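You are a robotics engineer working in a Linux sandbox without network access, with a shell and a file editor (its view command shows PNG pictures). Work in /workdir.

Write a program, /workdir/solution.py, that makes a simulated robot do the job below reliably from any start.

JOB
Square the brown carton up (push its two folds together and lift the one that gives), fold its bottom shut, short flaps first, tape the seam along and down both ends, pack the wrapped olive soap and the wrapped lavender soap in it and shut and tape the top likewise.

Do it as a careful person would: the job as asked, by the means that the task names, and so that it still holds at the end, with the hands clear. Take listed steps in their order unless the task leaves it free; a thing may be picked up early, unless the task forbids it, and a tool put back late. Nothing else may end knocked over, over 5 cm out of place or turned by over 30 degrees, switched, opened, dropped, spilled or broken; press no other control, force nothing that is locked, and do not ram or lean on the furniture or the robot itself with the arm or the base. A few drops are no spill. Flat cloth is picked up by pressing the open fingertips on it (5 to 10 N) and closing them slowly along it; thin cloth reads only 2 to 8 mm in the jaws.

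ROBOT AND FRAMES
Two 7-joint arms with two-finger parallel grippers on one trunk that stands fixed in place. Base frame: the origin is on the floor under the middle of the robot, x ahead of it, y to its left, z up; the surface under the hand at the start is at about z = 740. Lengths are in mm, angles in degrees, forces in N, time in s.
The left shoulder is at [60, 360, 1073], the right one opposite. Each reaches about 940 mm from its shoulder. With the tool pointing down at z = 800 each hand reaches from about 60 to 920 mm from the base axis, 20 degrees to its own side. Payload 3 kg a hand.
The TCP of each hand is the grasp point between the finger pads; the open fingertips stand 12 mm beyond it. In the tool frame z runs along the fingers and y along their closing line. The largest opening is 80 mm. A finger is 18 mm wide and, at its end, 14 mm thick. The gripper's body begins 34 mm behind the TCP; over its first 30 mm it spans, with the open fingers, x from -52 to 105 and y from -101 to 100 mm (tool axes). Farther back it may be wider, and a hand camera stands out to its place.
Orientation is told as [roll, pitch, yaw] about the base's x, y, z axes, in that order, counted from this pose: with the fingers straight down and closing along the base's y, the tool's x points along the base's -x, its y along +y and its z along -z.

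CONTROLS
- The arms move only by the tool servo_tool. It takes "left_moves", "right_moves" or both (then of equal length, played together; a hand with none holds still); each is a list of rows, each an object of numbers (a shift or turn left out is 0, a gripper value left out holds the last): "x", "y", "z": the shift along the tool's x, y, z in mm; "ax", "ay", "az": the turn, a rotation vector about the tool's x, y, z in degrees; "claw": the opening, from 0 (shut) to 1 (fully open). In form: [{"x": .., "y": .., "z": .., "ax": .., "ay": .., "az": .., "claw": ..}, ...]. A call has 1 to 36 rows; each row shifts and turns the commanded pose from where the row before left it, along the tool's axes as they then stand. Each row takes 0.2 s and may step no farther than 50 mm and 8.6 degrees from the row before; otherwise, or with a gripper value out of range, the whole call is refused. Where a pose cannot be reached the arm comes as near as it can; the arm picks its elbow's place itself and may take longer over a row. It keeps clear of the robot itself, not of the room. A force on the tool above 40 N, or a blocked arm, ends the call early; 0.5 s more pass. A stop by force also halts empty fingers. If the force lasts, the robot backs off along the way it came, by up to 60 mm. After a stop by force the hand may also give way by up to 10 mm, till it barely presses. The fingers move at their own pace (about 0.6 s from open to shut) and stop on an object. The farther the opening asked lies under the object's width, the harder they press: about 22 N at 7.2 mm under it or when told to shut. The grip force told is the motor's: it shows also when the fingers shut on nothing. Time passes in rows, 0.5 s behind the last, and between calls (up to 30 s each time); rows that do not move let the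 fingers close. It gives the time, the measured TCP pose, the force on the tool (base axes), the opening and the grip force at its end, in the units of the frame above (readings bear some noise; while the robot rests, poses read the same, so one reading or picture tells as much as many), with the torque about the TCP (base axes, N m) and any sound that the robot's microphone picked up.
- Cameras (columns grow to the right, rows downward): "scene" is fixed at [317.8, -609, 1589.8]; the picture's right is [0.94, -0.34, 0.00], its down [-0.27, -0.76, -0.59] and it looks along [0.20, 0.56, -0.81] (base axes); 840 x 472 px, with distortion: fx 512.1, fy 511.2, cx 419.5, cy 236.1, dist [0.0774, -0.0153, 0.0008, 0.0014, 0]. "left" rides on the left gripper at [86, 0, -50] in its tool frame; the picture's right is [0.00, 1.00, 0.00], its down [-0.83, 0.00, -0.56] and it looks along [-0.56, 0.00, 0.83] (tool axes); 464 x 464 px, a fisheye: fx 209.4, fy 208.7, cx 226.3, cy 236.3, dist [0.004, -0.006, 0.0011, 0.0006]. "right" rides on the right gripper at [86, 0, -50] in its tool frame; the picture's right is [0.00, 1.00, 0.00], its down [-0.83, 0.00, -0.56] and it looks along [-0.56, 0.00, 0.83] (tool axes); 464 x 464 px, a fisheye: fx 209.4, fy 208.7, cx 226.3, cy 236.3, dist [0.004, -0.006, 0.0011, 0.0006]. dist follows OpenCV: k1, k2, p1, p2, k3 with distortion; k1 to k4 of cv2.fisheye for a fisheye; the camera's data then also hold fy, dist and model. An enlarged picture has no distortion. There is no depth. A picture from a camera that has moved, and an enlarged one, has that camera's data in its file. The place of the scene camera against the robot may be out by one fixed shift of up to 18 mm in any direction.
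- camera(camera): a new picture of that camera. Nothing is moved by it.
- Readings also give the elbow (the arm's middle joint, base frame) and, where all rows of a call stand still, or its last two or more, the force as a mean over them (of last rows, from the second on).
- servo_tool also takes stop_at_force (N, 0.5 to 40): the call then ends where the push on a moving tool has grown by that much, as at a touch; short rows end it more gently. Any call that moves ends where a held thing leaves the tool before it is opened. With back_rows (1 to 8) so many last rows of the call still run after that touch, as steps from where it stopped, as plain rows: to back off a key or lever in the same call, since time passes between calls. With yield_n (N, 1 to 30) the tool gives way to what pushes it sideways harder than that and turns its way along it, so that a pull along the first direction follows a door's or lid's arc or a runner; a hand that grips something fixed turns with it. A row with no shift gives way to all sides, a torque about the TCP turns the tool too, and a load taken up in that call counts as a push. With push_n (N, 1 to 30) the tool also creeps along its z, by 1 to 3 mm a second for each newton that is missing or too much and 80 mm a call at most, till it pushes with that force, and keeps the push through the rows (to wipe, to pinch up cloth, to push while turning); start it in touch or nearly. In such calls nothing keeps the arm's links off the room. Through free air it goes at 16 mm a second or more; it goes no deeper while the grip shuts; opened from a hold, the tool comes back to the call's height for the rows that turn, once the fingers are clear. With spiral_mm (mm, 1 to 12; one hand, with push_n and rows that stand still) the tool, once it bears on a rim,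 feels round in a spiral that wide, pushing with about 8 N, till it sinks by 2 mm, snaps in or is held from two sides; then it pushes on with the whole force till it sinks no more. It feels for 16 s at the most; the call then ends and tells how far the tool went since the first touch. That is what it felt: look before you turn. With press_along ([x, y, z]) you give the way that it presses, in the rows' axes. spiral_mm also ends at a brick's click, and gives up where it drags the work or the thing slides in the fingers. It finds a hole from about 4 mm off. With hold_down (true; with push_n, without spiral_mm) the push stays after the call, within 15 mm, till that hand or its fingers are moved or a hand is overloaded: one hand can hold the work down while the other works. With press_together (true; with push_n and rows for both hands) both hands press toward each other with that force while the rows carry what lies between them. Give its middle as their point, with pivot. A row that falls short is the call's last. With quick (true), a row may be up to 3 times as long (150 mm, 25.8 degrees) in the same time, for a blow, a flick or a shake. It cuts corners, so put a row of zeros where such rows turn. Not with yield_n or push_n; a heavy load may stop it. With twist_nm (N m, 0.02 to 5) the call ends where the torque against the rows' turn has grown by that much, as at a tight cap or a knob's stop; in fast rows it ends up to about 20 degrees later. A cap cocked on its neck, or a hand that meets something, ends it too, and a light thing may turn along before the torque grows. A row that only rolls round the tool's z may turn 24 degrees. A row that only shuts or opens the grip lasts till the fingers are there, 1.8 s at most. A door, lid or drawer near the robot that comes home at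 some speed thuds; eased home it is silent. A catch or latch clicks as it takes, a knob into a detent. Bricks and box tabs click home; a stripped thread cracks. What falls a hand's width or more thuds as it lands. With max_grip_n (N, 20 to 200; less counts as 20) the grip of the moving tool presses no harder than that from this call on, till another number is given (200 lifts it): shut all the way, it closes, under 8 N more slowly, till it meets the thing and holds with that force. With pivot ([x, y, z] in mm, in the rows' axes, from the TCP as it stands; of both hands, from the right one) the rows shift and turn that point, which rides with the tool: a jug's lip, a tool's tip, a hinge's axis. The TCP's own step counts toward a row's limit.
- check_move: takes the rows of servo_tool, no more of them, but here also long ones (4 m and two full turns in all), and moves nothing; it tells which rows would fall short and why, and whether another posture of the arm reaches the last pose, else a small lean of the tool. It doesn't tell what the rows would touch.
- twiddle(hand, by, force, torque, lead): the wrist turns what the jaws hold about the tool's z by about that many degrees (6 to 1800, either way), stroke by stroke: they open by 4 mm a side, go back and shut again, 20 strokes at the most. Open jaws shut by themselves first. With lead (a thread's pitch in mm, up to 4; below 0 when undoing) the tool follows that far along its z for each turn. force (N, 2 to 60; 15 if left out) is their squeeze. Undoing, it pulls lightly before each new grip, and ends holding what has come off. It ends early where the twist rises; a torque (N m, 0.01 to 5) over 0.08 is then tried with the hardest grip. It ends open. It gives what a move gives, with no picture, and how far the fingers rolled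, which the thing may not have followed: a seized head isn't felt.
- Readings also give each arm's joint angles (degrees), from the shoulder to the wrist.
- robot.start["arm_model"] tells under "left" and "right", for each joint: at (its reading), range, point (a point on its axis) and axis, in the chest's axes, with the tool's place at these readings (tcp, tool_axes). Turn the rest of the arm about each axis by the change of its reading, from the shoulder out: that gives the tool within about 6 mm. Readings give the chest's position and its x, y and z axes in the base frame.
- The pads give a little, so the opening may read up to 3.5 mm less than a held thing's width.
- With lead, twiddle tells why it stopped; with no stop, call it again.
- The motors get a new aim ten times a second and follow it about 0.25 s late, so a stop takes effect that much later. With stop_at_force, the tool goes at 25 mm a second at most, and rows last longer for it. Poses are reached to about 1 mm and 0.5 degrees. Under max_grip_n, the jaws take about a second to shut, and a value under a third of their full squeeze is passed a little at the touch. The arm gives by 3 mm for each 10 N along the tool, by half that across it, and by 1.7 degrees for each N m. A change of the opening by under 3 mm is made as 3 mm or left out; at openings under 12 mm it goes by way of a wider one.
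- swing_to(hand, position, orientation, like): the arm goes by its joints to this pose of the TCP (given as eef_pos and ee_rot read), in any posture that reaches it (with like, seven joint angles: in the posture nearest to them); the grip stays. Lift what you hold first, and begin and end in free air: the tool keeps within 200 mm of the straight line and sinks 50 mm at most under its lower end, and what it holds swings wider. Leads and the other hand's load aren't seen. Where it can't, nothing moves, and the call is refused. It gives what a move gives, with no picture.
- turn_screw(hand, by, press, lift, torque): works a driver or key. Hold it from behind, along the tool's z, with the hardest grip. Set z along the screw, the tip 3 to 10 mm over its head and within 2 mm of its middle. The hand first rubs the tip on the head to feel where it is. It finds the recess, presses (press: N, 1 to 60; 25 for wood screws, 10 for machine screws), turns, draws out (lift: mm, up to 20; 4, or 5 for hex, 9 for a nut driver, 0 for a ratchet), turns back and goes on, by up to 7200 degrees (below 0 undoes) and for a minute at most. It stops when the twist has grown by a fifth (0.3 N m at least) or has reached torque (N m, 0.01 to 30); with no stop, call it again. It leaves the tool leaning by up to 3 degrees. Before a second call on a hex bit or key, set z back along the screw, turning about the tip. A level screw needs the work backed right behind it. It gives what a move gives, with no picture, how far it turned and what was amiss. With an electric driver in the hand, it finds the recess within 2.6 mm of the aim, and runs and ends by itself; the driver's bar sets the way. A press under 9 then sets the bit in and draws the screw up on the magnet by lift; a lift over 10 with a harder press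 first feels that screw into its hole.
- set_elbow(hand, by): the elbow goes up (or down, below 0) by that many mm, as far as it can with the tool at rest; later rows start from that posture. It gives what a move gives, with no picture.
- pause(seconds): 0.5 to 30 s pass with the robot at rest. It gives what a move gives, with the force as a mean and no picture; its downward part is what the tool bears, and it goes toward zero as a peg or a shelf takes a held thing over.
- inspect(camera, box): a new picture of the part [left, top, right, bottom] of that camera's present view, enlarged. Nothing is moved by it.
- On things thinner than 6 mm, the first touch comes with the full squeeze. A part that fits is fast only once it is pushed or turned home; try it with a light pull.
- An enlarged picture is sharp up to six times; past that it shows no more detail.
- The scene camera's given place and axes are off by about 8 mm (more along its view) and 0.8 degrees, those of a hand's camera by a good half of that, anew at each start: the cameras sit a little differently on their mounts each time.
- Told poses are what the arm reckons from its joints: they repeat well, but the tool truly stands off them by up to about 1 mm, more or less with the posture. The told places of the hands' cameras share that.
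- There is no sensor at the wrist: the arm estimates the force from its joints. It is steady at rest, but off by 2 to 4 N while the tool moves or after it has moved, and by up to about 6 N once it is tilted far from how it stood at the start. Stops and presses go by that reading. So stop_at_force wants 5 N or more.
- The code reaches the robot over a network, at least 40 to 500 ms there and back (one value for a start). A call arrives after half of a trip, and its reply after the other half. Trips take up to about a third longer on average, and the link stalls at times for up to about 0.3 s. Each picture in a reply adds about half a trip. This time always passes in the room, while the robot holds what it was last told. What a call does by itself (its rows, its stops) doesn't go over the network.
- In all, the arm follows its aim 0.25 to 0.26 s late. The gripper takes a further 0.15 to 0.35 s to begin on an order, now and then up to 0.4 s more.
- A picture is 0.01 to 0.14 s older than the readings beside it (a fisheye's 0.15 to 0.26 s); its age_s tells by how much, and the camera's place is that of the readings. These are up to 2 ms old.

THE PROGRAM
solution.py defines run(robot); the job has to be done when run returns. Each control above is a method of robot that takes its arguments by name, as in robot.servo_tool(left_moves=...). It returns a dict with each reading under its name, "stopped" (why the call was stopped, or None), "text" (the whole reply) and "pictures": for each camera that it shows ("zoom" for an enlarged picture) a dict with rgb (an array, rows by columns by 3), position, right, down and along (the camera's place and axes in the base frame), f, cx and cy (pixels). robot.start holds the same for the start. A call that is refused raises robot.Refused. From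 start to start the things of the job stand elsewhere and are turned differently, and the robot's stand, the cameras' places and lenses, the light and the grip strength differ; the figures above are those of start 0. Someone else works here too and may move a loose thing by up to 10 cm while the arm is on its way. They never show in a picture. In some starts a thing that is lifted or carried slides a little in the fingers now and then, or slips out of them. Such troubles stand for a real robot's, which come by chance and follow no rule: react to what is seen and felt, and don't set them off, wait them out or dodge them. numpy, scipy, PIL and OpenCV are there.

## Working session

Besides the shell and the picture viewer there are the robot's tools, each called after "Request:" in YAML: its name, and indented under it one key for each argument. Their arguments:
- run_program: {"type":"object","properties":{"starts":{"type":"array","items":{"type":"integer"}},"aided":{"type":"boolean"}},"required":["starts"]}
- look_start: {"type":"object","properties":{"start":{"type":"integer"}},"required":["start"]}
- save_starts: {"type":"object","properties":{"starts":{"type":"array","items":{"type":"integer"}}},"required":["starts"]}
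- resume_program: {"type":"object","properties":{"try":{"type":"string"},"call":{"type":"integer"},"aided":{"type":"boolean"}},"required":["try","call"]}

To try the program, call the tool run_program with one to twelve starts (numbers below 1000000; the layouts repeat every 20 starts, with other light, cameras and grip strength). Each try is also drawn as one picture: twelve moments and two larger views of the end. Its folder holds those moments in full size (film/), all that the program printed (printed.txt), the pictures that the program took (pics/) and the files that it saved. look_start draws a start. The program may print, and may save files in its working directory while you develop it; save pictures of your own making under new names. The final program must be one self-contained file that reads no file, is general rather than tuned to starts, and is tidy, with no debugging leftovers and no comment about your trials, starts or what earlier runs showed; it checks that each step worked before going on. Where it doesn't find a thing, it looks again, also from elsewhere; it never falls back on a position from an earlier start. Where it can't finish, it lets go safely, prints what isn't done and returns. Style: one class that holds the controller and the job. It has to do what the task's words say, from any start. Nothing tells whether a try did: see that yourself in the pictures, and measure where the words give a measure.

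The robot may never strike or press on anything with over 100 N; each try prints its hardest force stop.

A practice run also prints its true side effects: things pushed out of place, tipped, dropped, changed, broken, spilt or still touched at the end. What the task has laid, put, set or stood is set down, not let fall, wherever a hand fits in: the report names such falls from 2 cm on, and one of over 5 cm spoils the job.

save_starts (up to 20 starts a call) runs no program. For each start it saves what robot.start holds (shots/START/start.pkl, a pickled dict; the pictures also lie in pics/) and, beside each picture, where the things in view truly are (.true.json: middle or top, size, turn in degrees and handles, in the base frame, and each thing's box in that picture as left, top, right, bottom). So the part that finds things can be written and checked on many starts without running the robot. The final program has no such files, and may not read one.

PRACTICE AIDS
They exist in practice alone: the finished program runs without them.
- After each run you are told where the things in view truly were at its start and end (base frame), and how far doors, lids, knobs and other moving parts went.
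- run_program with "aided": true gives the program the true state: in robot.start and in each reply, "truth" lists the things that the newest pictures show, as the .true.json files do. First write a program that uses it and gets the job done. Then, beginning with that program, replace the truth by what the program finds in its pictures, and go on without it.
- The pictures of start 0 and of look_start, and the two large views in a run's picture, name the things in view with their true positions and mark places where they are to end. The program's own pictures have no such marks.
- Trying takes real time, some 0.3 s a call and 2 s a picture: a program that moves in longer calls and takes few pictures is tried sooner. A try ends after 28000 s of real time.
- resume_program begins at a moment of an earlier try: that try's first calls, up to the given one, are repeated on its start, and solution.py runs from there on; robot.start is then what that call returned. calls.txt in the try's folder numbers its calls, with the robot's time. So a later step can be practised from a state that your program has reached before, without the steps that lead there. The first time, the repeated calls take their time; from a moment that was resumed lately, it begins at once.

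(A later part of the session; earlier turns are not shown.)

```bash
cd /workdir; cat src/a_head.py src/b_ctl.py
```

```text
"""Square up a flat carton, shut and tape its bottom, pack two soaps, shut and tape its top.

Lengths are in mm, angles in degrees, forces in N. A pose is a pair (position, rotation matrix).
A thing's place is (x, y, yaw). The hand cameras do all the seeing.
"""
import contextlib
import functools
import itertools
import math
import re

import cv2
import numpy as np
from scipy.optimize import least_squares, minimize
from scipy.spatial.transform import Rotation

X, Y, Z = np.eye(3)
TOOL_DOWN = np.diag([-1.0, 1.0, -1.0])
HANDS = {'left': 1, 'right': -1}
SHOULDERS = {'left': (60, 360), 'right': (60, -360)}
TABLE = 740.0
FINGERTIP = (0, 0, 12)

# The carton: outer half length and half width, crease to crease height, length of a flap.
HALF_LENGTH, HALF_WIDTH, HEIGHT, FLAP = 113.0, 78.0, 101.0, 76.0
LONG_WALL, END_WALL = 220.0, 150.0
SOAP = (120.0, 52.0, 40.0)
# In the tape gun's frame: where it is held, and the middle of its roller. The hand leans back over the
# handle: that lengthens the pads' bite on it and leaves the gun next to no room to droop.
GUN_GRIP, GUN_ROLLER, GUN_LEAN = (-40.0, -17.0, 30.0), (141.3, -50.3, 26.0), 17.0
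# Roll and pitch of a fallen gun: on either side, leaning on something, or on its edge in one of three ways.
GUN_LIES = ((0, 0), (180, 0), (0, 40), (180, 40), (90, -7), (-90, -21), (-90, 49))

# Colours as (log red/green, log blue/green), counted from those of the table top.
COLOURS = {'table': (0.0, 0.0), 'grey': (0.15, 0.14), 'floor': (0.26, 0.04), 'card': (0.34, -0.18),
           'olive': (-0.37, -0.26), 'lavender': (0.49, 0.69), 'red': (1.05, -0.04), 'roll': (0.58, -0.6)}
CELL = 4.0
MAP_X, MAP_Y = np.arange(120, 1000, CELL), np.arange(-950, 750, CELL)


def vec(*values):
    return np.array(values, float)


def unit(v):
    return np.asarray(v, float) / np.linalg.norm(v)


def rot(axis, degrees):
    return Rotation.from_rotvec(unit(axis) * math.radians(degrees)).as_matrix()


def sin(degrees):
    return math.sin(math.radians(degrees))


def cos(degrees):
    return math.cos(math.radians(degrees))


def wrap(angle, period=360):
    return (angle + period / 2) % period - period / 2


def heading(v):
    return math.degrees(math.atan2(v[1], v[0]))


def angle_between(a, b):
    return math.degrees(Rotation.from_matrix(a.T @ b).magnitude())


def axes(z, x):
    """The rotation with this z axis and an x axis as near as can be to the one given."""
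    z = unit(z)
    x = unit(x - np.dot(x, z) * z)
    return np.column_stack([x, np.cross(z, x), z])


def down(yaw):
    return rot(Z, yaw) @ TOOL_DOWN


def wrist_yaw(hand, rotation):
    """The yaw of a hand whose fingers point down, counted within the turn that its wrist can make."""
    return wrap(heading(-rotation[:, 0]) + 60 * HANDS[hand]) - 60 * HANDS[hand]


def leaning(hand, degrees):
    """Fingers closing along x, the camera on the hand's own side, the wrist leaning out to that side."""
    return rot(X, -HANDS[hand] * degrees) @ down(-90 * HANDS[hand])


def level(roll):
    """Fingers pointing to the robot's left, the camera rolled by this much from the top toward the front."""
    return rot(Y, roll) @ axes(Y, Z)


def raised(pose, height):
    return pose[0] + Z * height, pose[1]


def tip(point, rotation, offset=FINGERTIP):
    """The pose that puts this point of the tool on that point of the room."""
    return point - rotation @ vec(*offset), rotation


def stretched(hand, point, rotation):
    """The fingertips on this point, the wrist leaning back toward the shoulder as far as the reach asks."""
    out = vec(*point[:2] - SHOULDERS[hand], 0)
    return tip(point, rot(np.cross(out, Z), np.clip((np.linalg.norm(out) - 760) / 3.5, 0, 20)) @ rotation)


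def overhead(hand, point, height):
    """The point at this height over the table that is nearest to being over the one given, and within easy reach."""
    out = point[:2] - SHOULDERS[hand]
    return vec(*SHOULDERS[hand] + unit(out) * np.clip(np.linalg.norm(out), 300, 720), TABLE + height)


def placed(place, points, z=TABLE):
    """Points given in a thing's own frame, in the base frame."""
    c, s = cos(place[2]), sin(place[2])
    return np.asarray(points, float) @ vec((c, s, 0), (-s, c, 0), (0, 0, 1)) + vec(place[0], place[1], z)


def block(xs, ys, zs):
    return vec(*itertools.product(xs, ys, zs))


def disc(x, y, radius, zs):
    return vec(*((x + radius * cos(a), y + radius * sin(a), z) for a in range(0, 360, 15) for z in zs))


def flat_shape(place):
    """The flat carton about its middle; x runs from the fold of the lower layer to the one that lifts."""
    return [placed(place, block((-186, 186), (-51, 51), (1, 10))),
            placed(place, block((-182, 182), (-126, 126), (2, 11)))]


def tube_shape(place):
    """The carton lying on a long wall, about that wall's middle; place[3] is the end walls' angle."""
    x, z = END_WALL * cos(place[3]), 6 + END_WALL * sin(place[3])
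    corners = ((-HALF_LENGTH, 0), (HALF_LENGTH, 0), (x - HALF_LENGTH, z), (x + HALF_LENGTH, z))
    return [placed(place, [(a, y, b) for a, b in corners for y in (-125, 125)])]


def standing_shape(place, rim, long_angle, short_angle, skew):
    """The standing carton, x along its seam, its upper flaps folded inward and its end walls askew by these angles."""
    parts = [block((-HALF_LENGTH, HALF_LENGTH), (-HALF_WIDTH, HALF_WIDTH), (TABLE - rim, 1))]
    for side in (-1, 1):
        parts.append(vec(*((x, side * (HALF_WIDTH - 1 - r * sin(long_angle)), r * cos(long_angle))
                           for x in (-107, 107) for r in (0, FLAP))))
        parts.append(vec(*((side * (HALF_LENGTH - 1 - r * sin(short_angle)), y, r * cos(short_angle) - 4)
                           for y in (-72, 72) for r in (0, FLAP))))
    shear = vec((1, 0, 0), (sin(skew), cos(skew), 0), (0, 0, 1))
    return [placed(place, part @ shear, rim) for part in parts]


def soap_shape(place, width=SOAP[1], height=SOAP[2], foot=TABLE):
    """The band of a soap's wrapper and its two coloured ends."""
    return [placed(place, block(span, (-width / 2, width / 2), (0, height)), foot)
            for span in ((-31, 31), (-SOAP[0] / 2, -31), (31, SOAP[0] / 2))]


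@functools.cache
def gun_parts():
    """In the tape gun's frame: its side plate, roll, hub and handle, and the tape on its way to the roller."""
    plate = vec(*((u, v, 0) for u, v in ((-39, -35), (-39, 22), (66, 23), (152, -45), (145, -61))))
    tape = vec(*((u, v, z) for u, v in ((82, 35), (131, -56)) for z in (2, 50)))
    return [plate, disc(36, 10, 52.5, (2, 50)), disc(36, 10, 30, (50, 57)), block((-153, -27), (-28, -6), (12, 46)), tape]


def gun_pose(place, roll=0, pitch=0):
    """The pose of a gun that touches the table, rolled about its handle and with the handle raised by these angles."""
    turn = rot(Z, place[2]) @ rot(Y, pitch) @ rot(X, roll)
    return vec(*place[:2], TABLE - (np.vstack(gun_parts()) @ turn[2]).min()), turn


def gun_shape(place):
    origin, turn = gun_pose(place, *place[3:])
    return [origin + part @ turn.T for part in gun_parts()]


def pixels(view, points):
    """Where points of the room fall in a fisheye picture."""
    local = (np.asarray(points, float) - view['position']) @ view['axes']
    r = np.hypot(local[..., 0], local[..., 1]) + 1e-9
    t = np.arctan2(r, local[..., 2])
    k = view['dist']
    gain = t * (1 + t ** 2 * (k[0] + t ** 2 * (k[1] + t ** 2 * (k[2] + t ** 2 * k[3])))) / r
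    return local[..., :2] * gain[..., None] * view['focal'] + view['centre']


def sample(view, points, layer):
    """A layer of the picture at a grid of points, and which of them the picture shows."""
    uv = pixels(view, points).astype(np.float32)
    shown = (np.linalg.norm(uv - view['centre'], axis=-1) < 218) & (uv[..., 1] < view['centre'][1] + 52)
    return cv2.remap(view[layer], uv[..., 0], uv[..., 1], cv2.INTER_LINEAR), shown


def likeness(chroma, names):
    """From -1 to 1: how much nearer each pixel is to one of these colours than to any other."""
    gaps = {name: np.linalg.norm(chroma - vec(*colour), axis=-1) for name, colour in COLOURS.items()}
    own = np.min([gaps[name] for name in names], axis=0)
    other = np.min([gap for name, gap in gaps.items() if name not in names], axis=0)
    return np.clip((other - own) / 0.15, -1, 1)


def map_points(z):
    return np.stack(np.broadcast_arrays(MAP_X[:, None], MAP_Y[None, :], float(z)), axis=-1)


def cells(points):
    """Points of the room as (column, row) of the table's map."""
    points = np.asarray(points, float)
    return np.rint(np.stack([points[..., 1] - MAP_Y[0], points[..., 0] - MAP_X[0]], -1) / CELL).astype(np.int32)


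def footprint(parts):
    """The cells of the map that these convex parts cover."""
    mask = np.zeros((len(MAP_X), len(MAP_Y)), np.uint8)
    for part in parts:
        cv2.fillConvexPoly(mask, cv2.convexHull(cells(part)), 1)
    return mask


def depth(mask):
    """How far each cell lies within a mask; below zero outside it."""
    return CELL * (cv2.distanceTransform(mask, cv2.DIST_L2, 5) - cv2.distanceTransform(1 - mask, cv2.DIST_L2, 5))


def room(field, place, xs, ys):
    """The least value of a map over a rectangle in a thing's own frame."""
    grid = np.stack(np.meshgrid(np.linspace(*xs, 12), np.linspace(*ys, 12), [0]), -1).reshape(-1, 3)
    column, row = cells(placed(place, grid)).T
    return field[row.clip(0, len(MAP_X) - 1), column.clip(0, len(MAP_Y) - 1)].min()


def blobs(mask):
    """The connected patches of a mask over the map, largest first, each as an array of (x, y)."""
    count, labels, stats, _ = cv2.connectedComponentsWithStats(mask.astype(np.uint8))
    order = sorted(range(1, count), key=lambda k: -stats[k, cv2.CC_STAT_AREA])[:6]
    return [np.argwhere(labels == k) * CELL + (MAP_X[0], MAP_Y[0]) for k in order]


def long_axis(points):
    """The place of the smallest rectangle round these points, its length and its width."""
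    (x, y), (a, b), turn = cv2.minAreaRect(points.astype(np.float32))
    return vec(x, y, turn if a > b else turn + 90), max(a, b), min(a, b)


class Packer:
    """Drives the two arms and does the job; a step that fails raises RuntimeError, a lost thing LookupError."""

    def __init__(self, robot):
        self.robot = robot
        self.state = dict(robot.start)
        self.aim = {hand: self.pose(hand) for hand in HANDS}
        self.heard = []
        self.mount = {hand: np.zeros(6) for hand in HANDS}
        self.table_colour = {}
        self.ground = self.fixtures = self.obstacles = self.spot = self.sweep = None
        self.carton = self.tube = self.gun = self.gun_home = None
        self.soaps = {}
        self.rim = TABLE + FLAP + HEIGHT
        self.flap_angle = self.skew = self.gun_slip = 0.0

    # ---- moving ----

    def call(self, control, **arguments):
        reply = getattr(self.robot, control)(**arguments)
        self.state.update(reply)
        for line in reply['text'].splitlines():
            if 'heard' in line:
                self.heard += re.findall(r'\b(?:rip|snap)\b', line)
        dbg_reply(self, control, reply)  #D
        return reply

    def pose(self, hand):
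        turn = Rotation.from_euler('xyz', self.state[hand + '_ee_rot'], degrees=True).as_matrix()
        return vec(*self.state[hand + '_eef_pos']), turn @ TOOL_DOWN

    def force(self, hand):
        return vec(*self.state[hand + '_wrist_force'])

    def squeeze(self):
        """How hard the hands press on what lies between them."""
        return (self.force('left')[1] - self.force('right')[1]) / 2

    def width(self, hand):
        return self.state[hand + '_width']

    def grips(self, hand):
        """Whether the hand is shut on something thicker than card."""
        return self.width(hand) > 10 and self.state[hand + '_grip_force'] > 10

    def move(self, left=None, right=None, step=35, loaded=False, opening=None, again=True, **options):
        """Take one hand or both through lists of poses; tells whether they got through unstopped.

        The arms give under load, so a loaded move goes on from the last aim and not from the measured pose.
        A jolt may trip the force limit, so after such a stop the rest of the way is tried once more, slowly.
        """
        ways = {hand: way for hand, way in (('left', left), ('right', right)) if way}
        if not loaded:
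            self.aim.update({hand: self.pose(hand) for hand in ways})
        tracks = {hand: [self.aim[hand]] for hand in ways}
        for goals in zip(*ways.values()):
            legs = [(track, *track[-1], *goal) for track, goal in zip(tracks.values(), goals)]
            count = max(math.ceil(max(np.linalg.norm(q - p) / step, angle_between(a, b) / 7, 1))
                        for _, p, a, q, b in legs)
            for track, p, a, q, b in legs:
                turn = Rotation.from_matrix(a.T @ b).as_rotvec()
                track += [(p + (q - p) * k / count, a @ Rotation.from_rotvec(turn * k / count).as_matrix())
                          for k in range(1, count + 1)]
        for first in range(0, len(next(iter(tracks.values()))) - 1, 36):
            parts = {hand: track[first:first + 37] for hand, track in tracks.items()}
            moves = {hand + '_moves': self.rows(part, opening) for hand, part in parts.items()}
            reply = self.call('servo_tool', **moves, **options)
            if reply['stopped'] or 'out of reach' in reply['text']:
                self.aim.update({hand: self.pose(hand) for hand in ways})
                jolt = re.search(r'row (\d+).*passed its limit', reply['stopped'] or '')
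                if not jolt or not again or 'stop_at_force' in options:
                    return False
                rest = {hand: track[first + int(jolt[1]) - 1:] for hand, track in tracks.items()}
                return self.move(**rest, step=min(step, 6), opening=opening, again=False, **options)
            self.aim.update({hand: part[-1] for hand, part in parts.items()})
        return True

    @staticmethod
    def rows(track, opening):
        rows = []
        for (p, a), (q, b) in zip(track, track[1:]):
            steps = (*a.T @ (q - p), *Rotation.from_matrix(a.T @ b).as_rotvec(degrees=True))
            rows.append(dict(zip(('x', 'y', 'z', 'ax', 'ay', 'az'), map(float, steps))))
            if opening is not None:
                rows[-1]['claw'] = opening / 80
        return rows

    def go(self, hand, *way, **options):
        self.need(self.move(**{hand: way}, **options), f'the {hand} hand does not get through')

    def both(self, pairs, **options):
        self.need(self.move(*zip(*pairs), **options), 'the hands do not get through')

    def glide(self, hand, pose, **options):
        """Move a hand whose fingers point down, turning it the way round that its wrist allows."""
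        position, rotation = self.pose(hand)
        yaw = (wrist_yaw(hand, rotation) + wrist_yaw(hand, pose[1])) / 2
        return self.move(**{hand: [((position + pose[0]) / 2, down(yaw)), pose]}, **options)

    def swing(self, hand, pose, elbow_out=0):
        """Go through free air by the joints, into the posture with the elbow up, or that many degrees out."""
        side, bearing = HANDS[hand], heading(pose[0][:2] - SHOULDERS[hand])
        like = [-side * bearing - elbow_out, 15, elbow_out, 120, 0, 55, side * (wrist_yaw(hand, pose[1]) - bearing)]
        angles = Rotation.from_matrix(pose[1] @ TOOL_DOWN).as_euler('xyz', degrees=True)
        for _ in range(2):
            try:
                return not self.call('swing_to', hand=hand, position=pose[0].tolist(), orientation=angles.tolist(),
                                     like=like)['stopped']
            except self.robot.Refused:
                print('   REFUSED', hand, pose[0], str(__import__('sys').exc_info()[1])[:200]); dbg_q(self, 'q')  #D
                if not self.glide(hand, pose):
                    return False
        return True

    def feel(self, hand, *way, force, **options):
        """Move a hand till it meets something; tells whether it did."""
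        through = self.move(**{hand: way}, stop_at_force=force, **options)
        self.need(through or self.state['stopped'], f'the {hand} hand cannot reach')
        return not through

    def shifted(self, hand, *shift):
        position, rotation = self.pose(hand)
        return position + vec(*shift), rotation

    def jaws(self, opening, *hands):
        self.call('servo_tool', **{hand + '_moves': [{'claw': opening / 80}, {}, {}] for hand in hands})

    @staticmethod
    def need(condition, trouble):
        if not condition:
            raise RuntimeError(trouble)

    # ---- seeing ----

    def look(self, *hands):
        """A view from each of these hands' cameras, taken at rest."""
        self.call('pause', seconds=0.5)
        return [self.view(hand, self.call('camera', camera=hand)['pictures'][hand]) for hand in hands]

    def view(self, hand, picture):
        smooth = cv2.GaussianBlur(picture['rgb'].astype(np.float32), (0, 0), 0.7) + 2
        chroma = np.log(smooth[..., ::2] / smooth[..., 1:2])
        if hand not in self.table_colour:
            middle = chroma[40:280, 80:390].reshape(-1, 2)
            colour = np.median(middle[middle[:, 0] < -0.06], axis=0)
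            for _ in range(4):
                colour = np.median(middle[np.linalg.norm(middle - colour, axis=1) < 0.1], axis=0)
            self.table_colour[hand] = colour
        told = np.column_stack([picture['right'], picture['down'], picture['along']])
        view = {'hand': hand, 'told': (vec(*picture['position']), Rotation.from_matrix(told).as_matrix()),
                'focal': vec(picture['f'], picture['fy']), 'centre': vec(picture['cx'], picture['cy']),
                'dist': vec(*picture['dist']), 'chroma': chroma - self.table_colour[hand],
                'grey': cv2.cvtColor(picture['rgb'], cv2.COLOR_RGB2GRAY)}
        return self.mounted(view, self.mount[hand])

    @staticmethod
    def mounted(view, error):
        """The view with its camera shifted and turned on its mount by this much."""
        position, told = view['told']
        turn = Rotation.from_rotvec(np.radians(error[3:])).as_matrix()
        return dict(view, position=position + told @ error[:3], axes=told @ turn)

    def calibrate(self, views):
        """Find how each camera sits on its mount: rays to the same detail in two views must meet."""
        sift, found = cv2.SIFT_create(1500, contrastThreshold=0.02, enable_precise_upscale=True), []
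        for view in views:
            mask = np.zeros_like(view['grey'])
            cv2.circle(mask, tuple(int(c) for c in view['centre']), 210, 255, -1)
            mask[int(view['centre'][1]) + 50:] = 0
            points, marks = sift.detectAndCompute(view['grey'], mask)
            flat = (vec(*(point.pt for point in points)) - view['centre']) / view['focal']
            flat = cv2.fisheye.undistortPoints(flat[:, None], np.eye(3), view['dist'])[:, 0]
            rays = np.column_stack([flat, np.ones(len(flat))])
            found.append((rays / np.linalg.norm(rays, axis=1, keepdims=True), marks))
        pairs = []
        for i, j in itertools.combinations(range(len(views)), 2):
            good = [(a.queryIdx, a.trainIdx) for a, b in cv2.BFMatcher().knnMatch(found[i][1], found[j][1], k=2)
                    if a.distance < 0.75 * b.distance]
            if good:
                pairs.append((i, j, found[i][0][[a for a, _ in good]], found[j][0][[b for _, b in good]]))

        def misses(errors):
            cameras = [self.mounted(view, errors[:6] if view['hand'] == 'left' else errors[6:]) for view in views]
            result = []
            for i, j, first, second in pairs:
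                a, b = first @ cameras[i]['axes'].T, second @ cameras[j]['axes'].T
                base = unit(cameras[j]['position'] - cameras[i]['position'])
                across_a, across_b = np.cross(base, a), np.cross(base, b)
                result.append(210 * np.sum(across_a * b, 1) / np.sqrt(np.sum(across_a ** 2 + across_b ** 2, 1)))
            return np.concatenate(result)

        errors, spread = np.zeros(12), np.tile([4, 4, 4, 0.4, 0.4, 0.4], 2)
        for limit in (7, 1.5, 0.8):
            keep = np.abs(misses(errors)) < limit
            errors = least_squares(lambda e: np.concatenate([misses(e)[keep], 0.5 * e / spread]), errors,
                                   loss='soft_l1', f_scale=0.3, x_scale=spread).x
        print('calib', keep.sum(), len(keep), np.std(misses(errors)[keep]).round(2), errors.round(2).tolist())  #D
        self.need(keep.sum() > 40, 'the cameras see too little detail to be calibrated')
        self.mount = {'left': errors[:6], 'right': errors[6:]}
        return [self.mounted(view, self.mount[view['hand']]) for view in views]

    @staticmethod
    def fit(views, colours, shape, guess, steps, plain=0):
        """Move a shape (convex parts, the first few plain ones of other colours) till it best covers these colours.

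        It starts from the guess, or from the best of several. Gives the shape's parameters and a grade up to 1:
        the share of it that has the colour, less that of its surround.
        """
        guesses, steps, frames = np.atleast_2d(vec(*guess)), vec(*steps), []
        corners = np.vstack([part for guess in guesses for part in shape(guess)])
        middle = (corners.min(0) + corners.max(0)) / 2
        radius = np.linalg.norm(corners - middle, axis=1).max() + 3 * steps[0]
        for view in views:
            facing = axes(middle - view['position'], view['axes'][:, 0])
            focal = 170 * np.linalg.norm(middle - view['position']) / radius
            grid = (np.arange(400) - 200) / focal
            rays = np.stack(np.broadcast_arrays(grid[None, :], grid[:, None], 1.0), -1) @ facing.T
            chroma, shown = sample(view, view['position'] + rays, 'chroma')
            frames.append((view['position'], facing, focal, (likeness(chroma, colours) * shown).astype(np.float32)))

        def outlines(values):
            parts = shape(values)
            for position, facing, focal, weight in frames:
                mask = np.zeros(weight.shape, np.uint8)
                for k in np.argsort([-np.linalg.norm(part.mean(0) - position) for part in parts]):
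                    local = (parts[k] - position) @ facing
                    uv = np.rint(16 * (local[:, :2] / np.maximum(local[:, 2:], 10) * focal + 200)).astype(np.int32)
                    cv2.fillConvexPoly(mask, cv2.convexHull(uv), int(k >= plain), shift=4)
                yield mask, weight

        def cost(values):
            return -sum(float(weight[mask > 0].sum()) for mask, weight in outlines(values))

        guess = min(guesses, key=cost)
        for scale in (1, 0.4, 0.15):
            simplex = np.vstack([guess, guess + np.diag(steps * scale)])
            guess = minimize(cost, guess, method='Nelder-Mead',
                             options={'initial_simplex': simplex, 'xatol': 0.1, 'fatol': 1e9}).x
        inside, around = [], []
        for mask, weight in outlines(guess):
            inside.append(weight[(mask > 0) & (weight != 0)] > 0)
            around.append(weight[(cv2.dilate(mask, np.ones((21, 21))) > cv2.dilate(mask, np.ones((7, 7))))] > 0)
        inside, around = np.concatenate(inside), np.concatenate(around)
        return guess, inside.mean() - around.mean() if len(inside) > 500 else 0.0

    @staticmethod
    def plan(views, colours, z):
        """For each cell of the map, at height z: how many views show these colours there, and how many see it."""
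        hits = seen = 0
        for view in views:
            chroma, shown = sample(view, map_points(z), 'chroma')
            hits, seen = hits + (shown & (likeness(chroma, colours) > 0)), seen + shown
        return hits, seen

    def patches(self, views, colours, z, bridge=1):
        """The patches that have these colours at height z in most of the views that see them."""
        hits, seen = self.plan(views, colours, z)
        mask = cv2.morphologyEx((hits > 0.6 * seen).astype(np.uint8), cv2.MORPH_OPEN, np.ones((2, 2)))
        return blobs(cv2.morphologyEx(mask, cv2.MORPH_CLOSE, np.ones((bridge, bridge))))

    def find_flat(self, views):
        """The flat carton's place; the slots between its upper flaps tell its two folds apart."""
        for patch in self.patches(views, ['card'], TABLE + 10, bridge=4)[:2]:
            guess, length, width = long_axis(patch)
            if length < 250 or width < 150:
                continue
            place, grade = self.fit(views, ['card'], flat_shape, guess, (12, 12, 5))
            if grade > 0.7:
                strip = np.stack(np.meshgrid(np.arange(-60, 61), np.r_[-115:-60, 60:115], [10]), -1)[:, :, 0]
                shade = 0
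                for view in views:
                    grey, shown = sample(view, placed(place, strip), 'grey')
                    shade = shade + (grey * shown).sum(0) / np.maximum(shown.sum(0), 1) * shown.all(1).mean()
                return place + vec(0, 0, 0 if shade[15:36].min() < shade[85:106].min() else 180)
        return None

    def find_soap(self, views, name, yaw=-60, foot=TABLE):
        """A soap's place, its yaw counted nearest to the one given, and the height that it lies with."""
        ends = self.patches(views, [name], foot + 30)
        for pair in itertools.combinations([end for end in ends[:4] if len(end) > 12], 2):
            a, b = (end.mean(0) for end in pair)
            if 70 < np.linalg.norm(a - b) < 115:
                guess, fits = (*(a + b) / 2, heading(a - b)), []
                for width, height, bonus in ((SOAP[1], SOAP[2], 0.03), (SOAP[2], SOAP[1], 0)):
                    place, grade = self.fit(views, [name], lambda p: soap_shape(p, width, height, foot), guess,
                                            (6, 6, 6), plain=1)
                    fits.append((grade + bonus, height, place))
                grade, height, place = max(fits, key=lambda f: f[:2])
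                if grade < 0.8: print(f'  {name} grades', np.round([f[0] * 100 for f in fits]))  #D
                if grade > 0.6:
                    return vec(*place[:2], yaw + wrap(place[2] - yaw, 180), height)
        return None

    def find_gun(self, views):
        """The place of the tape gun, if it lies flat and hub up."""
        for patch in self.patches(views, ['roll', 'red'], TABLE + 40, bridge=5)[:3]:
            gaps = np.linalg.norm(patch[:, None] - patch[::3], axis=2)
            roll = patch[(gaps < 52).sum(1).argmax()]
            handle = max(patch - roll, key=np.linalg.norm)
            if np.linalg.norm(handle) > 100 and roll[1] < 150:
                yaw = heading(-handle) - 8
                guess = (*placed((*roll, yaw), (-36, -10, 0))[:2], yaw)
                place, grade = self.fit(views, ['roll', 'red'], lambda p: gun_shape(p)[1:], guess, (8, 8, 5))
                if 0.5 < grade < 0.8: print('  gun grade', round(grade, 2))  #D
                if grade > 0.72:
                    return vec(*place[:2], wrap(place[2]))
        return None

    def spot_gun(self, views):
        """Roughly where the tape gun is, however it lies: where most of its colours are on the bare table."""
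        carton = depth(footprint(standing_shape(self.carton, self.rim, 90, 90, 0)))
        within = (self.ground > -40) & (self.fixtures > 0) & (carton < -15)
        votes = 0
        for height in range(20, 121, 20):
            hits, seen = self.plan(views, ['roll', 'red'], TABLE + height)
            votes = votes + (within & (hits > 1) & (hits > 0.45 * seen))
        votes = cv2.GaussianBlur(votes.astype(np.float32), (0, 0), 45 / CELL)
        row, column = np.unravel_index(votes.argmax(), votes.shape)
        print('spot gun', MAP_X[row], MAP_Y[column], votes.max())  #D
        return vec(MAP_X[row], MAP_Y[column], TABLE) if votes.max() > 0.3 else None

    def find_fallen_gun(self, views, near):
        """The tape gun's place, roll and pitch, whichever way it has come to lie or lean near this point."""
        def best(guesses):
            return self.fit(views, ['roll', 'red'], gun_shape, guesses, (15, 15, 8, 12, 8), plain=1)

        def around(lie):
            return [(*(near - gun_pose((0, 0, yaw), *lie)[1] @ (25, 0, 26))[:2] + shift, yaw, *lie)
                    for yaw in range(0, 360, 15) for shift in itertools.product((-35, 0, 35), repeat=2)]

        place, grade = best([best(around(lie))[0] for lie in GUN_LIES])
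        print('  fallen', place, round(grade, 2))  #D
        return place if grade > 0.4 else None
```

```bash
cd /workdir; cat src/c_survey.py src/g_pack.py src/z_tail.py
```

```text
    # ---- finding the things and making room ----

    def overview(self, count=1):
        """Views of the whole table from up to three places for each hand."""
        views = []
        for x, y, z, turn, lean in ((500, 240, 1160, 0, 0), (480, 230, 1090, 45, -12), (620, 300, 1120, 90, 28))[:count]:
            poses = [(vec(x, side * y - 40, z), rot(Z, side * (90 - turn)) @ leaning(hand, lean))
                     for hand, side in HANDS.items()]
            self.move(*([pose] for pose in poses), opening=80)
            views += self.look(*HANDS)
        return views

    def survey(self):
        views = [self.view(hand, self.robot.start['pictures'][hand]) for hand in HANDS]
        self.both([[self.shifted(hand, -30, 30 * side, 70) for hand, side in HANDS.items()]])
        views = self.calibrate(views + self.overview(3))[2:]
        for _ in range(3):
            self.carton, self.gun = self.find_flat(views), self.find_gun(views)
            self.soaps = {name: self.find_soap(views, name) for name in ('olive', 'lavender')}
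            if all(thing is not None for thing in (self.carton, self.gun, *self.soaps.values())):
                break
            views = self.overview(3)
        else:
            raise RuntimeError('the carton, the tape gun and both soaps are not all to be seen')
        self.gun_home = self.gun
        self.map_table(views)
        self.spot = self.choose_spot()
        self.sweep = [self.carton]
        for _ in range(3):
            self.sweep += list(self.route_flat(self.sweep[-1]))
        dbg_survey(self)  #D

    def map_table(self, views):
        """For each cell of the map: how far it lies within the table's edge, and how far from what must stay."""
        hits, seen = self.plan(views, ['table'], TABLE)
        bare = cv2.morphologyEx((hits > 0.4 * seen).astype(np.uint8), cv2.MORPH_OPEN, np.ones((4, 4)))
        free = blobs(bare)[0]
        front = np.percentile([free[free[:, 1] == y, 0].min() for y in np.unique(free[:, 1]) if abs(y) < 350], 25)
        side = np.median([free[free[:, 0] == x, 1].max() for x in np.unique(free[:, 0]) if front < x < front + 300])
        top = ((MAP_X[:, None] >= front) & (MAP_Y[None, :] <= side)).astype(np.uint8)
        gun = footprint([placed(self.gun, block((-153, 153), (-62, 62), [0]))])
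        loose = footprint(flat_shape(self.carton) + [np.vstack(soap_shape(soap)) for soap in self.soaps.values()])
        covered = top & (1 - bare) & (1 - cv2.dilate(loose, np.ones((11, 11)))) & (1 - cv2.dilate(gun, np.ones((17, 17))))
        fixed = cv2.morphologyEx(covered, cv2.MORPH_OPEN, np.ones((6, 6)))
        self.ground, self.fixtures, self.obstacles = depth(top), depth(1 - fixed), depth(1 - (fixed | gun))
        print('table front', front, 'left', side)  #D

    def choose_spot(self):
        """Where to work: on the table, with room for the gun, and placed and turned so that the right arm can tape."""
        def merit(place):
            square = (*place[:2], 0)
            lack = min(room(self.ground, square, (-113, 113), (-113, 250)) - 20,
                       room(self.fixtures, place, (-130, 195), (-120, 80)) - 15,
                       room(self.fixtures, square, (-130, 130), (-505, 130)) - 15, 0)
            return 10 * lack - 0.3 * abs(place[0] - 560) - 0.3 * abs(place[1] - 110) - max(0, 650 - sum(place[:2]))

        return max((vec(x, y, np.interp(x, (480, 560), (12, 7))) for x in range(450, 661, 10) for y in range(0, 201, 10)),
                   key=merit)

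    def choose_parking(self, name, packing):
        """A place for this soap: out of the way of the work, and where the tilted left hand can take it to pack it.

        The first must hold till the soap is packed, the second only when it is.
        """
        soap = self.soaps[name][:3]
        others = [part for key, place in self.soaps.items() if key != name for part in soap_shape(place)]
        zones = (((-140, 140), (-280, 140)), ((-55, 55), (0, 290)), ((-260, 260), (-60, 60)))
        parts = [placed(self.spot, block(xs, ys, [0])) for xs, ys in zones]
        parts += [np.vstack(flat_shape(place)) for place in self.sweep]
        idle, beside = depth(1 - footprint(parts)), depth(1 - footprint(others))
        around = depth(1 - footprint([placed(self.carton if packing else self.spot, block((-115, 115), (-127, 127), [0]))]))

        def merit(place):
            wrist = placed(place, (150, 0, 0))[:2]
            reach, wrist_reach = np.linalg.norm(vec(place[:2], wrist) - SHOULDERS['left'], axis=1)
            lack = min(room(self.ground, place, (-60, 60), (-26, 26)) - 12, room(beside, place, (-60, 60), (-55, 55)) - 10,
                       room(self.obstacles, place, (-130, 70), (-105, 105)) - 25, 740 - reach, reach - 345, 0)
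            in_the_way = min(room(idle, place, (-60, 60), (-26, 26)) - 10, 0)
            awkward = min(room(around, place, (-130, 180), (-90, 90)) - 10, 770 - wrist_reach, wrist_reach - reach - 40,
                          room(self.obstacles, place, (0, 180), (-105, 105)) - 25, wrist[1] - self.spot[1] - 210, 0)
            lack += awkward if packing else in_the_way + max(awkward, -10) / 2
            return 20 * lack - 0.3 * np.linalg.norm(place[:2] - soap[:2]) + 160 * np.array_equal(place[:2], soap[:2])

        choices = [vec(x, y, yaw) for x in range(380, 800, 15) for y in range(200, 520, 10) for yaw in (-90, -40, 0)]
        self.last_merit = max(map(merit, choices))  #D
        choices += [soap + (0, 0, turn) for turn in (-180, 0, 180) if -160 < soap[2] + turn < 45]
        return max(choices, key=merit)

    def hover(self, hand, place, ahead=0, height=220, tilt=15):
        position = overhead(hand, placed(place, (ahead, 0, 0)), height)
        self.swing(hand, (position, rot(Z, place[2]) @ rot(Y, tilt) @ TOOL_DOWN))

    def search(self, hand, find, last, ahead=0, retrieve=None):
        """Hold the hand over a thing and find it there; if it is gone, look over the table and try again."""
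        for _ in range(8):
            if last is not None:
                self.hover(hand, last, ahead)
                found = find(self.look(hand))
                if found is not None and np.linalg.norm(found[:2] - last[:2]) < 20:
                    return found
                last = found
            if last is None:
                self.rise()
                last = retrieve() if retrieve else find(self.overview(3))
        raise LookupError('a thing cannot be found any more')

    def rise(self):
        """Take the hands straight up, but not the one with the gun; the left one first lets go of a flap."""
        if 1.5 < self.width('left') < 10:
            self.jaws(40, 'left')
        hands = ['left'] if self.grips('right') else HANDS
        self.move(*([self.shifted(hand, 0, 0, max(1, 1060 - self.pose(hand)[0][2]))] for hand in hands), step=25)

    def park(self, hand):
        self.swing(hand, (vec(450, 380 * HANDS[hand], 1100), TOOL_DOWN))

    def see_soap(self, name):
        last = self.soaps[name]
        self.soaps[name] = self.search('left', lambda views: self.find_soap(views, name, np.clip(last[2], -70, -45)), last)
        print(name, self.soaps[name], dbg_true(f'wrapped {name} soap'))  #D

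    def soap_grip(self, name, place, tilt, foot=TABLE):
        """The left hand across the soap's width. A tilt raises the camera's side, and the grip lies toward that side."""
        return placed(place, (-0.8 * tilt, 0, self.soaps[name][3] - 7), foot), rot(Z, place[2]) @ rot(Y, tilt) @ TOOL_DOWN

    def pick_soap(self, name, tilt):
        """Take a soap up from where it was last seen; tells whether the hand holds it."""
        soap = self.soaps[name]
        grip = self.soap_grip(name, soap, tilt)
        self.swing('left', raised(grip, 200), elbow_out=0.7 * tilt)
        self.go('left', raised(grip, 30), opening=70)
        if not self.feel('left', grip, force=10, step=5):
            self.jaws(0, 'left')
            if abs(self.width('left') - (SOAP[1] + SOAP[2] - soap[3])) < 6:
                if self.move(left=[raised(grip, 50)], step=15) and self.width('left') > 30:
                    return True
        self.let_go('left', 70, 100)
        return False

    def let_go(self, hand, opening, rise):
        self.jaws(opening, hand)
        self.go(hand, self.shifted(hand, 0, 0, rise), step=20)

    def put_down(self, hand):
        """Lower what a hand holds onto whatever is under it, and let go."""
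        self.move(**{hand: [self.shifted(hand, 0, 0, TABLE + 15 - self.pose(hand)[0][2])]}, stop_at_force=8, step=5)
        self.let_go(hand, min(self.width(hand) + 20, 80), 100)

    def set_soap(self, name, place, tilt):
        """Set the soap that the left hand holds down on the table."""
        grip = self.soap_grip(name, place, tilt)
        if self.glide('left', raised(grip, 50), step=25):
            self.move(left=[raised(grip, 12)], step=15)
        if self.grips('left'):
            self.move(left=[self.shifted('left', 0, 0, grip[0][2] - 1 - self.pose('left')[0][2])], stop_at_force=8, step=4)
            self.soaps[name][:3] = place[:3]
        self.let_go('left', 70, 110)

    def park_soap(self, name, packing=False):
        """Move a soap aside unless it lies well; the hand ends over it."""
        for _ in range(6):
            self.see_soap(name)
            soap, goal = self.soaps[name], self.choose_parking(name, packing)
            print('park', name, soap, goal)  #D
            if np.array_equal(goal[:2], soap[:2]):
                soap[:3] = goal
                return
            if self.pick_soap(name, 0):
                self.set_soap(name, goal, 0)
        raise RuntimeError(f'the {name} soap cannot be set aside')

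    def park_soaps(self):
        """Set the soaps aside, the one with more room for the fingers first."""
        def finger_room(name):
            other = next(place for key, place in self.soaps.items() if key != name)
            fingers = placed(self.soaps[name], ((0, -45, 0), (0, 45, 0)))
            body = placed(other, block(np.linspace(-60, 60, 9), (-26, 26), [0]))
            return np.linalg.norm(fingers[:, None] - body, axis=2).min()

        for name in sorted(self.soaps, key=finger_room, reverse=True):
            self.park_soap(name)

    # ---- packing ----

    def turn_over(self):
        """A half turn that stands the carton on its taped bottom."""
        self.persist(lambda: self.take_carton(self.at(0, 0, -HEIGHT / 2 - 4), HALF_WIDTH, self.carton[2], -180),
                     lambda: self.regain(90, 90))
        yaw, middle = self.carton[2], self.at(0, 0, 0)
        self.both([self.pinch(vec(*middle[:2], TABLE + 190), HALF_WIDTH - 4.5, yaw, roll) for roll in (-180, -120, -60, 0)],
                  step=10, loaded=True)
        self.leave_carton(vec(*middle[:2], TABLE + HEIGHT / 2 + 6), HALF_WIDTH, yaw, 0, 18)
        self.rim = TABLE + HEIGHT + 2
        self.see_standing(0, 0)

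    def packed(self, name, floor):
        """Whether this soap is seen in the carton."""
        self.hover('left', self.carton - (0, 0, 90))
        views = self.look('left')
        for foot in (floor, TABLE + 3):
            found = self.find_soap(views, name, foot=foot)
            print('inside', found, dbg_true(f'wrapped {name} soap'))  #D
            if found is not None and np.linalg.norm(found[:2] - self.carton[:2]) < 90:
                self.soaps[name] = found
                return True
        return False

    def pack_soap(self, name, floor):
        """Lay a soap across the middle of the carton, clear of the short flaps' swing."""
        def over(foot):
            return self.soap_grip(name, self.carton - (0, 0, 90), 30, foot)

        self.go('right', self.shifted('right', 0, -200, 0))
        self.park_soap(name, packing=True)
        self.need(self.pick_soap(name, 30), 'the fingers lose the soap')
        self.go('left', self.shifted('left', 0, 15, self.rim + 60 - TABLE))
        self.need(self.swing('left', over(self.rim + 110), elbow_out=35), 'the soap does not get to the carton')
        self.go('left', over(self.rim), step=20)
        self.feel('left', over(TABLE), force=8, step=4)
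        dbg(self, f'set {self.pose("left")[0][2] - over(0)[0][2]:.1f} {self.width("left")}'); dbg_q(self, 'q')  #D
        self.need(self.pose('left')[0][2] < over(floor + 18)[0][2], 'the soap does not go into the carton')
        self.jaws(64, 'left')
        self.go('left', over(self.rim + 110), step=15)
        self.need(self.packed(name, floor), 'the soap is not seen in the carton')

    def pack(self):
        def pack_next():
            if not (strayed and self.packed(name, floor)):
                self.pack_soap(name, floor)

        def put_back():
            strayed.append(name)
            if self.grips('left'):
                self.swing('left', raised(self.soap_grip(name, self.soaps[name], 30), 220), elbow_out=20)
                self.set_soap(name, self.soaps[name], 30)
                self.rise()
            self.jaws(70, 'left')
            self.regain(-42, 0)

        self.persist(self.spread_long_flaps, lambda: self.regain(-20, 0))
        floor = TABLE + 3
        for name in sorted(self.soaps, key=lambda name: (self.soaps[name][3], self.soaps[name][0])):
            strayed = []
            self.persist(pack_next, put_back, tries=6)
            self.see_standing(-42, 0)
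            floor += self.soaps[name][3]

    # ---- the job ----

    def persist(self, step, recover=None, tries=4):
        """Do a step; where it fails, take the hands up, take stock with recover and try again."""
        for left in reversed(range(tries)):
            try:
                return step()
            except RuntimeError as trouble:
                if not left:
                    raise
                print(f'Trying again, as {trouble}.')
                self.rise()
                if recover:
                    recover()

    def shut_bottom(self):
        self.persist(self.stand_on_top, self.see_tube)
        self.persist(self.steer, lambda: self.see_standing(0, 0))
        self.persist(self.spread_long_flaps, lambda: self.regain(-20, 0))
        self.fold_flaps()

    def clear_hands(self):
        """Set down whatever the hands still hold, and take them up."""
        with contextlib.suppress(RuntimeError, LookupError, self.robot.Refused):
            if self.grips('right'):
                self.return_gun()
        for hand in filter(self.grips, HANDS):
            with contextlib.suppress(RuntimeError, self.robot.Refused):
                self.put_down(hand)
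        with contextlib.suppress(self.robot.Refused):
            self.rise()

    def work(self):
        steps = [('finding the things', self.survey),
                 ('setting the soaps aside', lambda: self.persist(self.park_soaps)),
                 ('squaring the carton up', lambda: self.persist(self.square_up, self.see_lying)),
                 ('folding the bottom shut', self.shut_bottom),
                 ('taping the bottom', self.tape),
                 ('turning the carton over', self.turn_over),
                 ('packing the soaps', self.pack),
                 ('folding the top shut', self.fold_flaps),
                 ('taping the top', self.tape)]
        steps = dbg_steps(self, steps)  #D
        try:
            while steps:
                steps[0][1]()
                dbg_save(self, steps[0][0])  #D
                steps.pop(0)
            print('The carton is packed and taped shut.')
        except (RuntimeError, LookupError, self.robot.Refused) as trouble:
            dbg_fail(self, trouble)  #D
            print(f'Stopping, as {trouble}. Not done: ' + ', '.join(name for name, _ in steps) + '.')
        self.clear_hands()


def run(robot):
    Packer(robot).work()
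```

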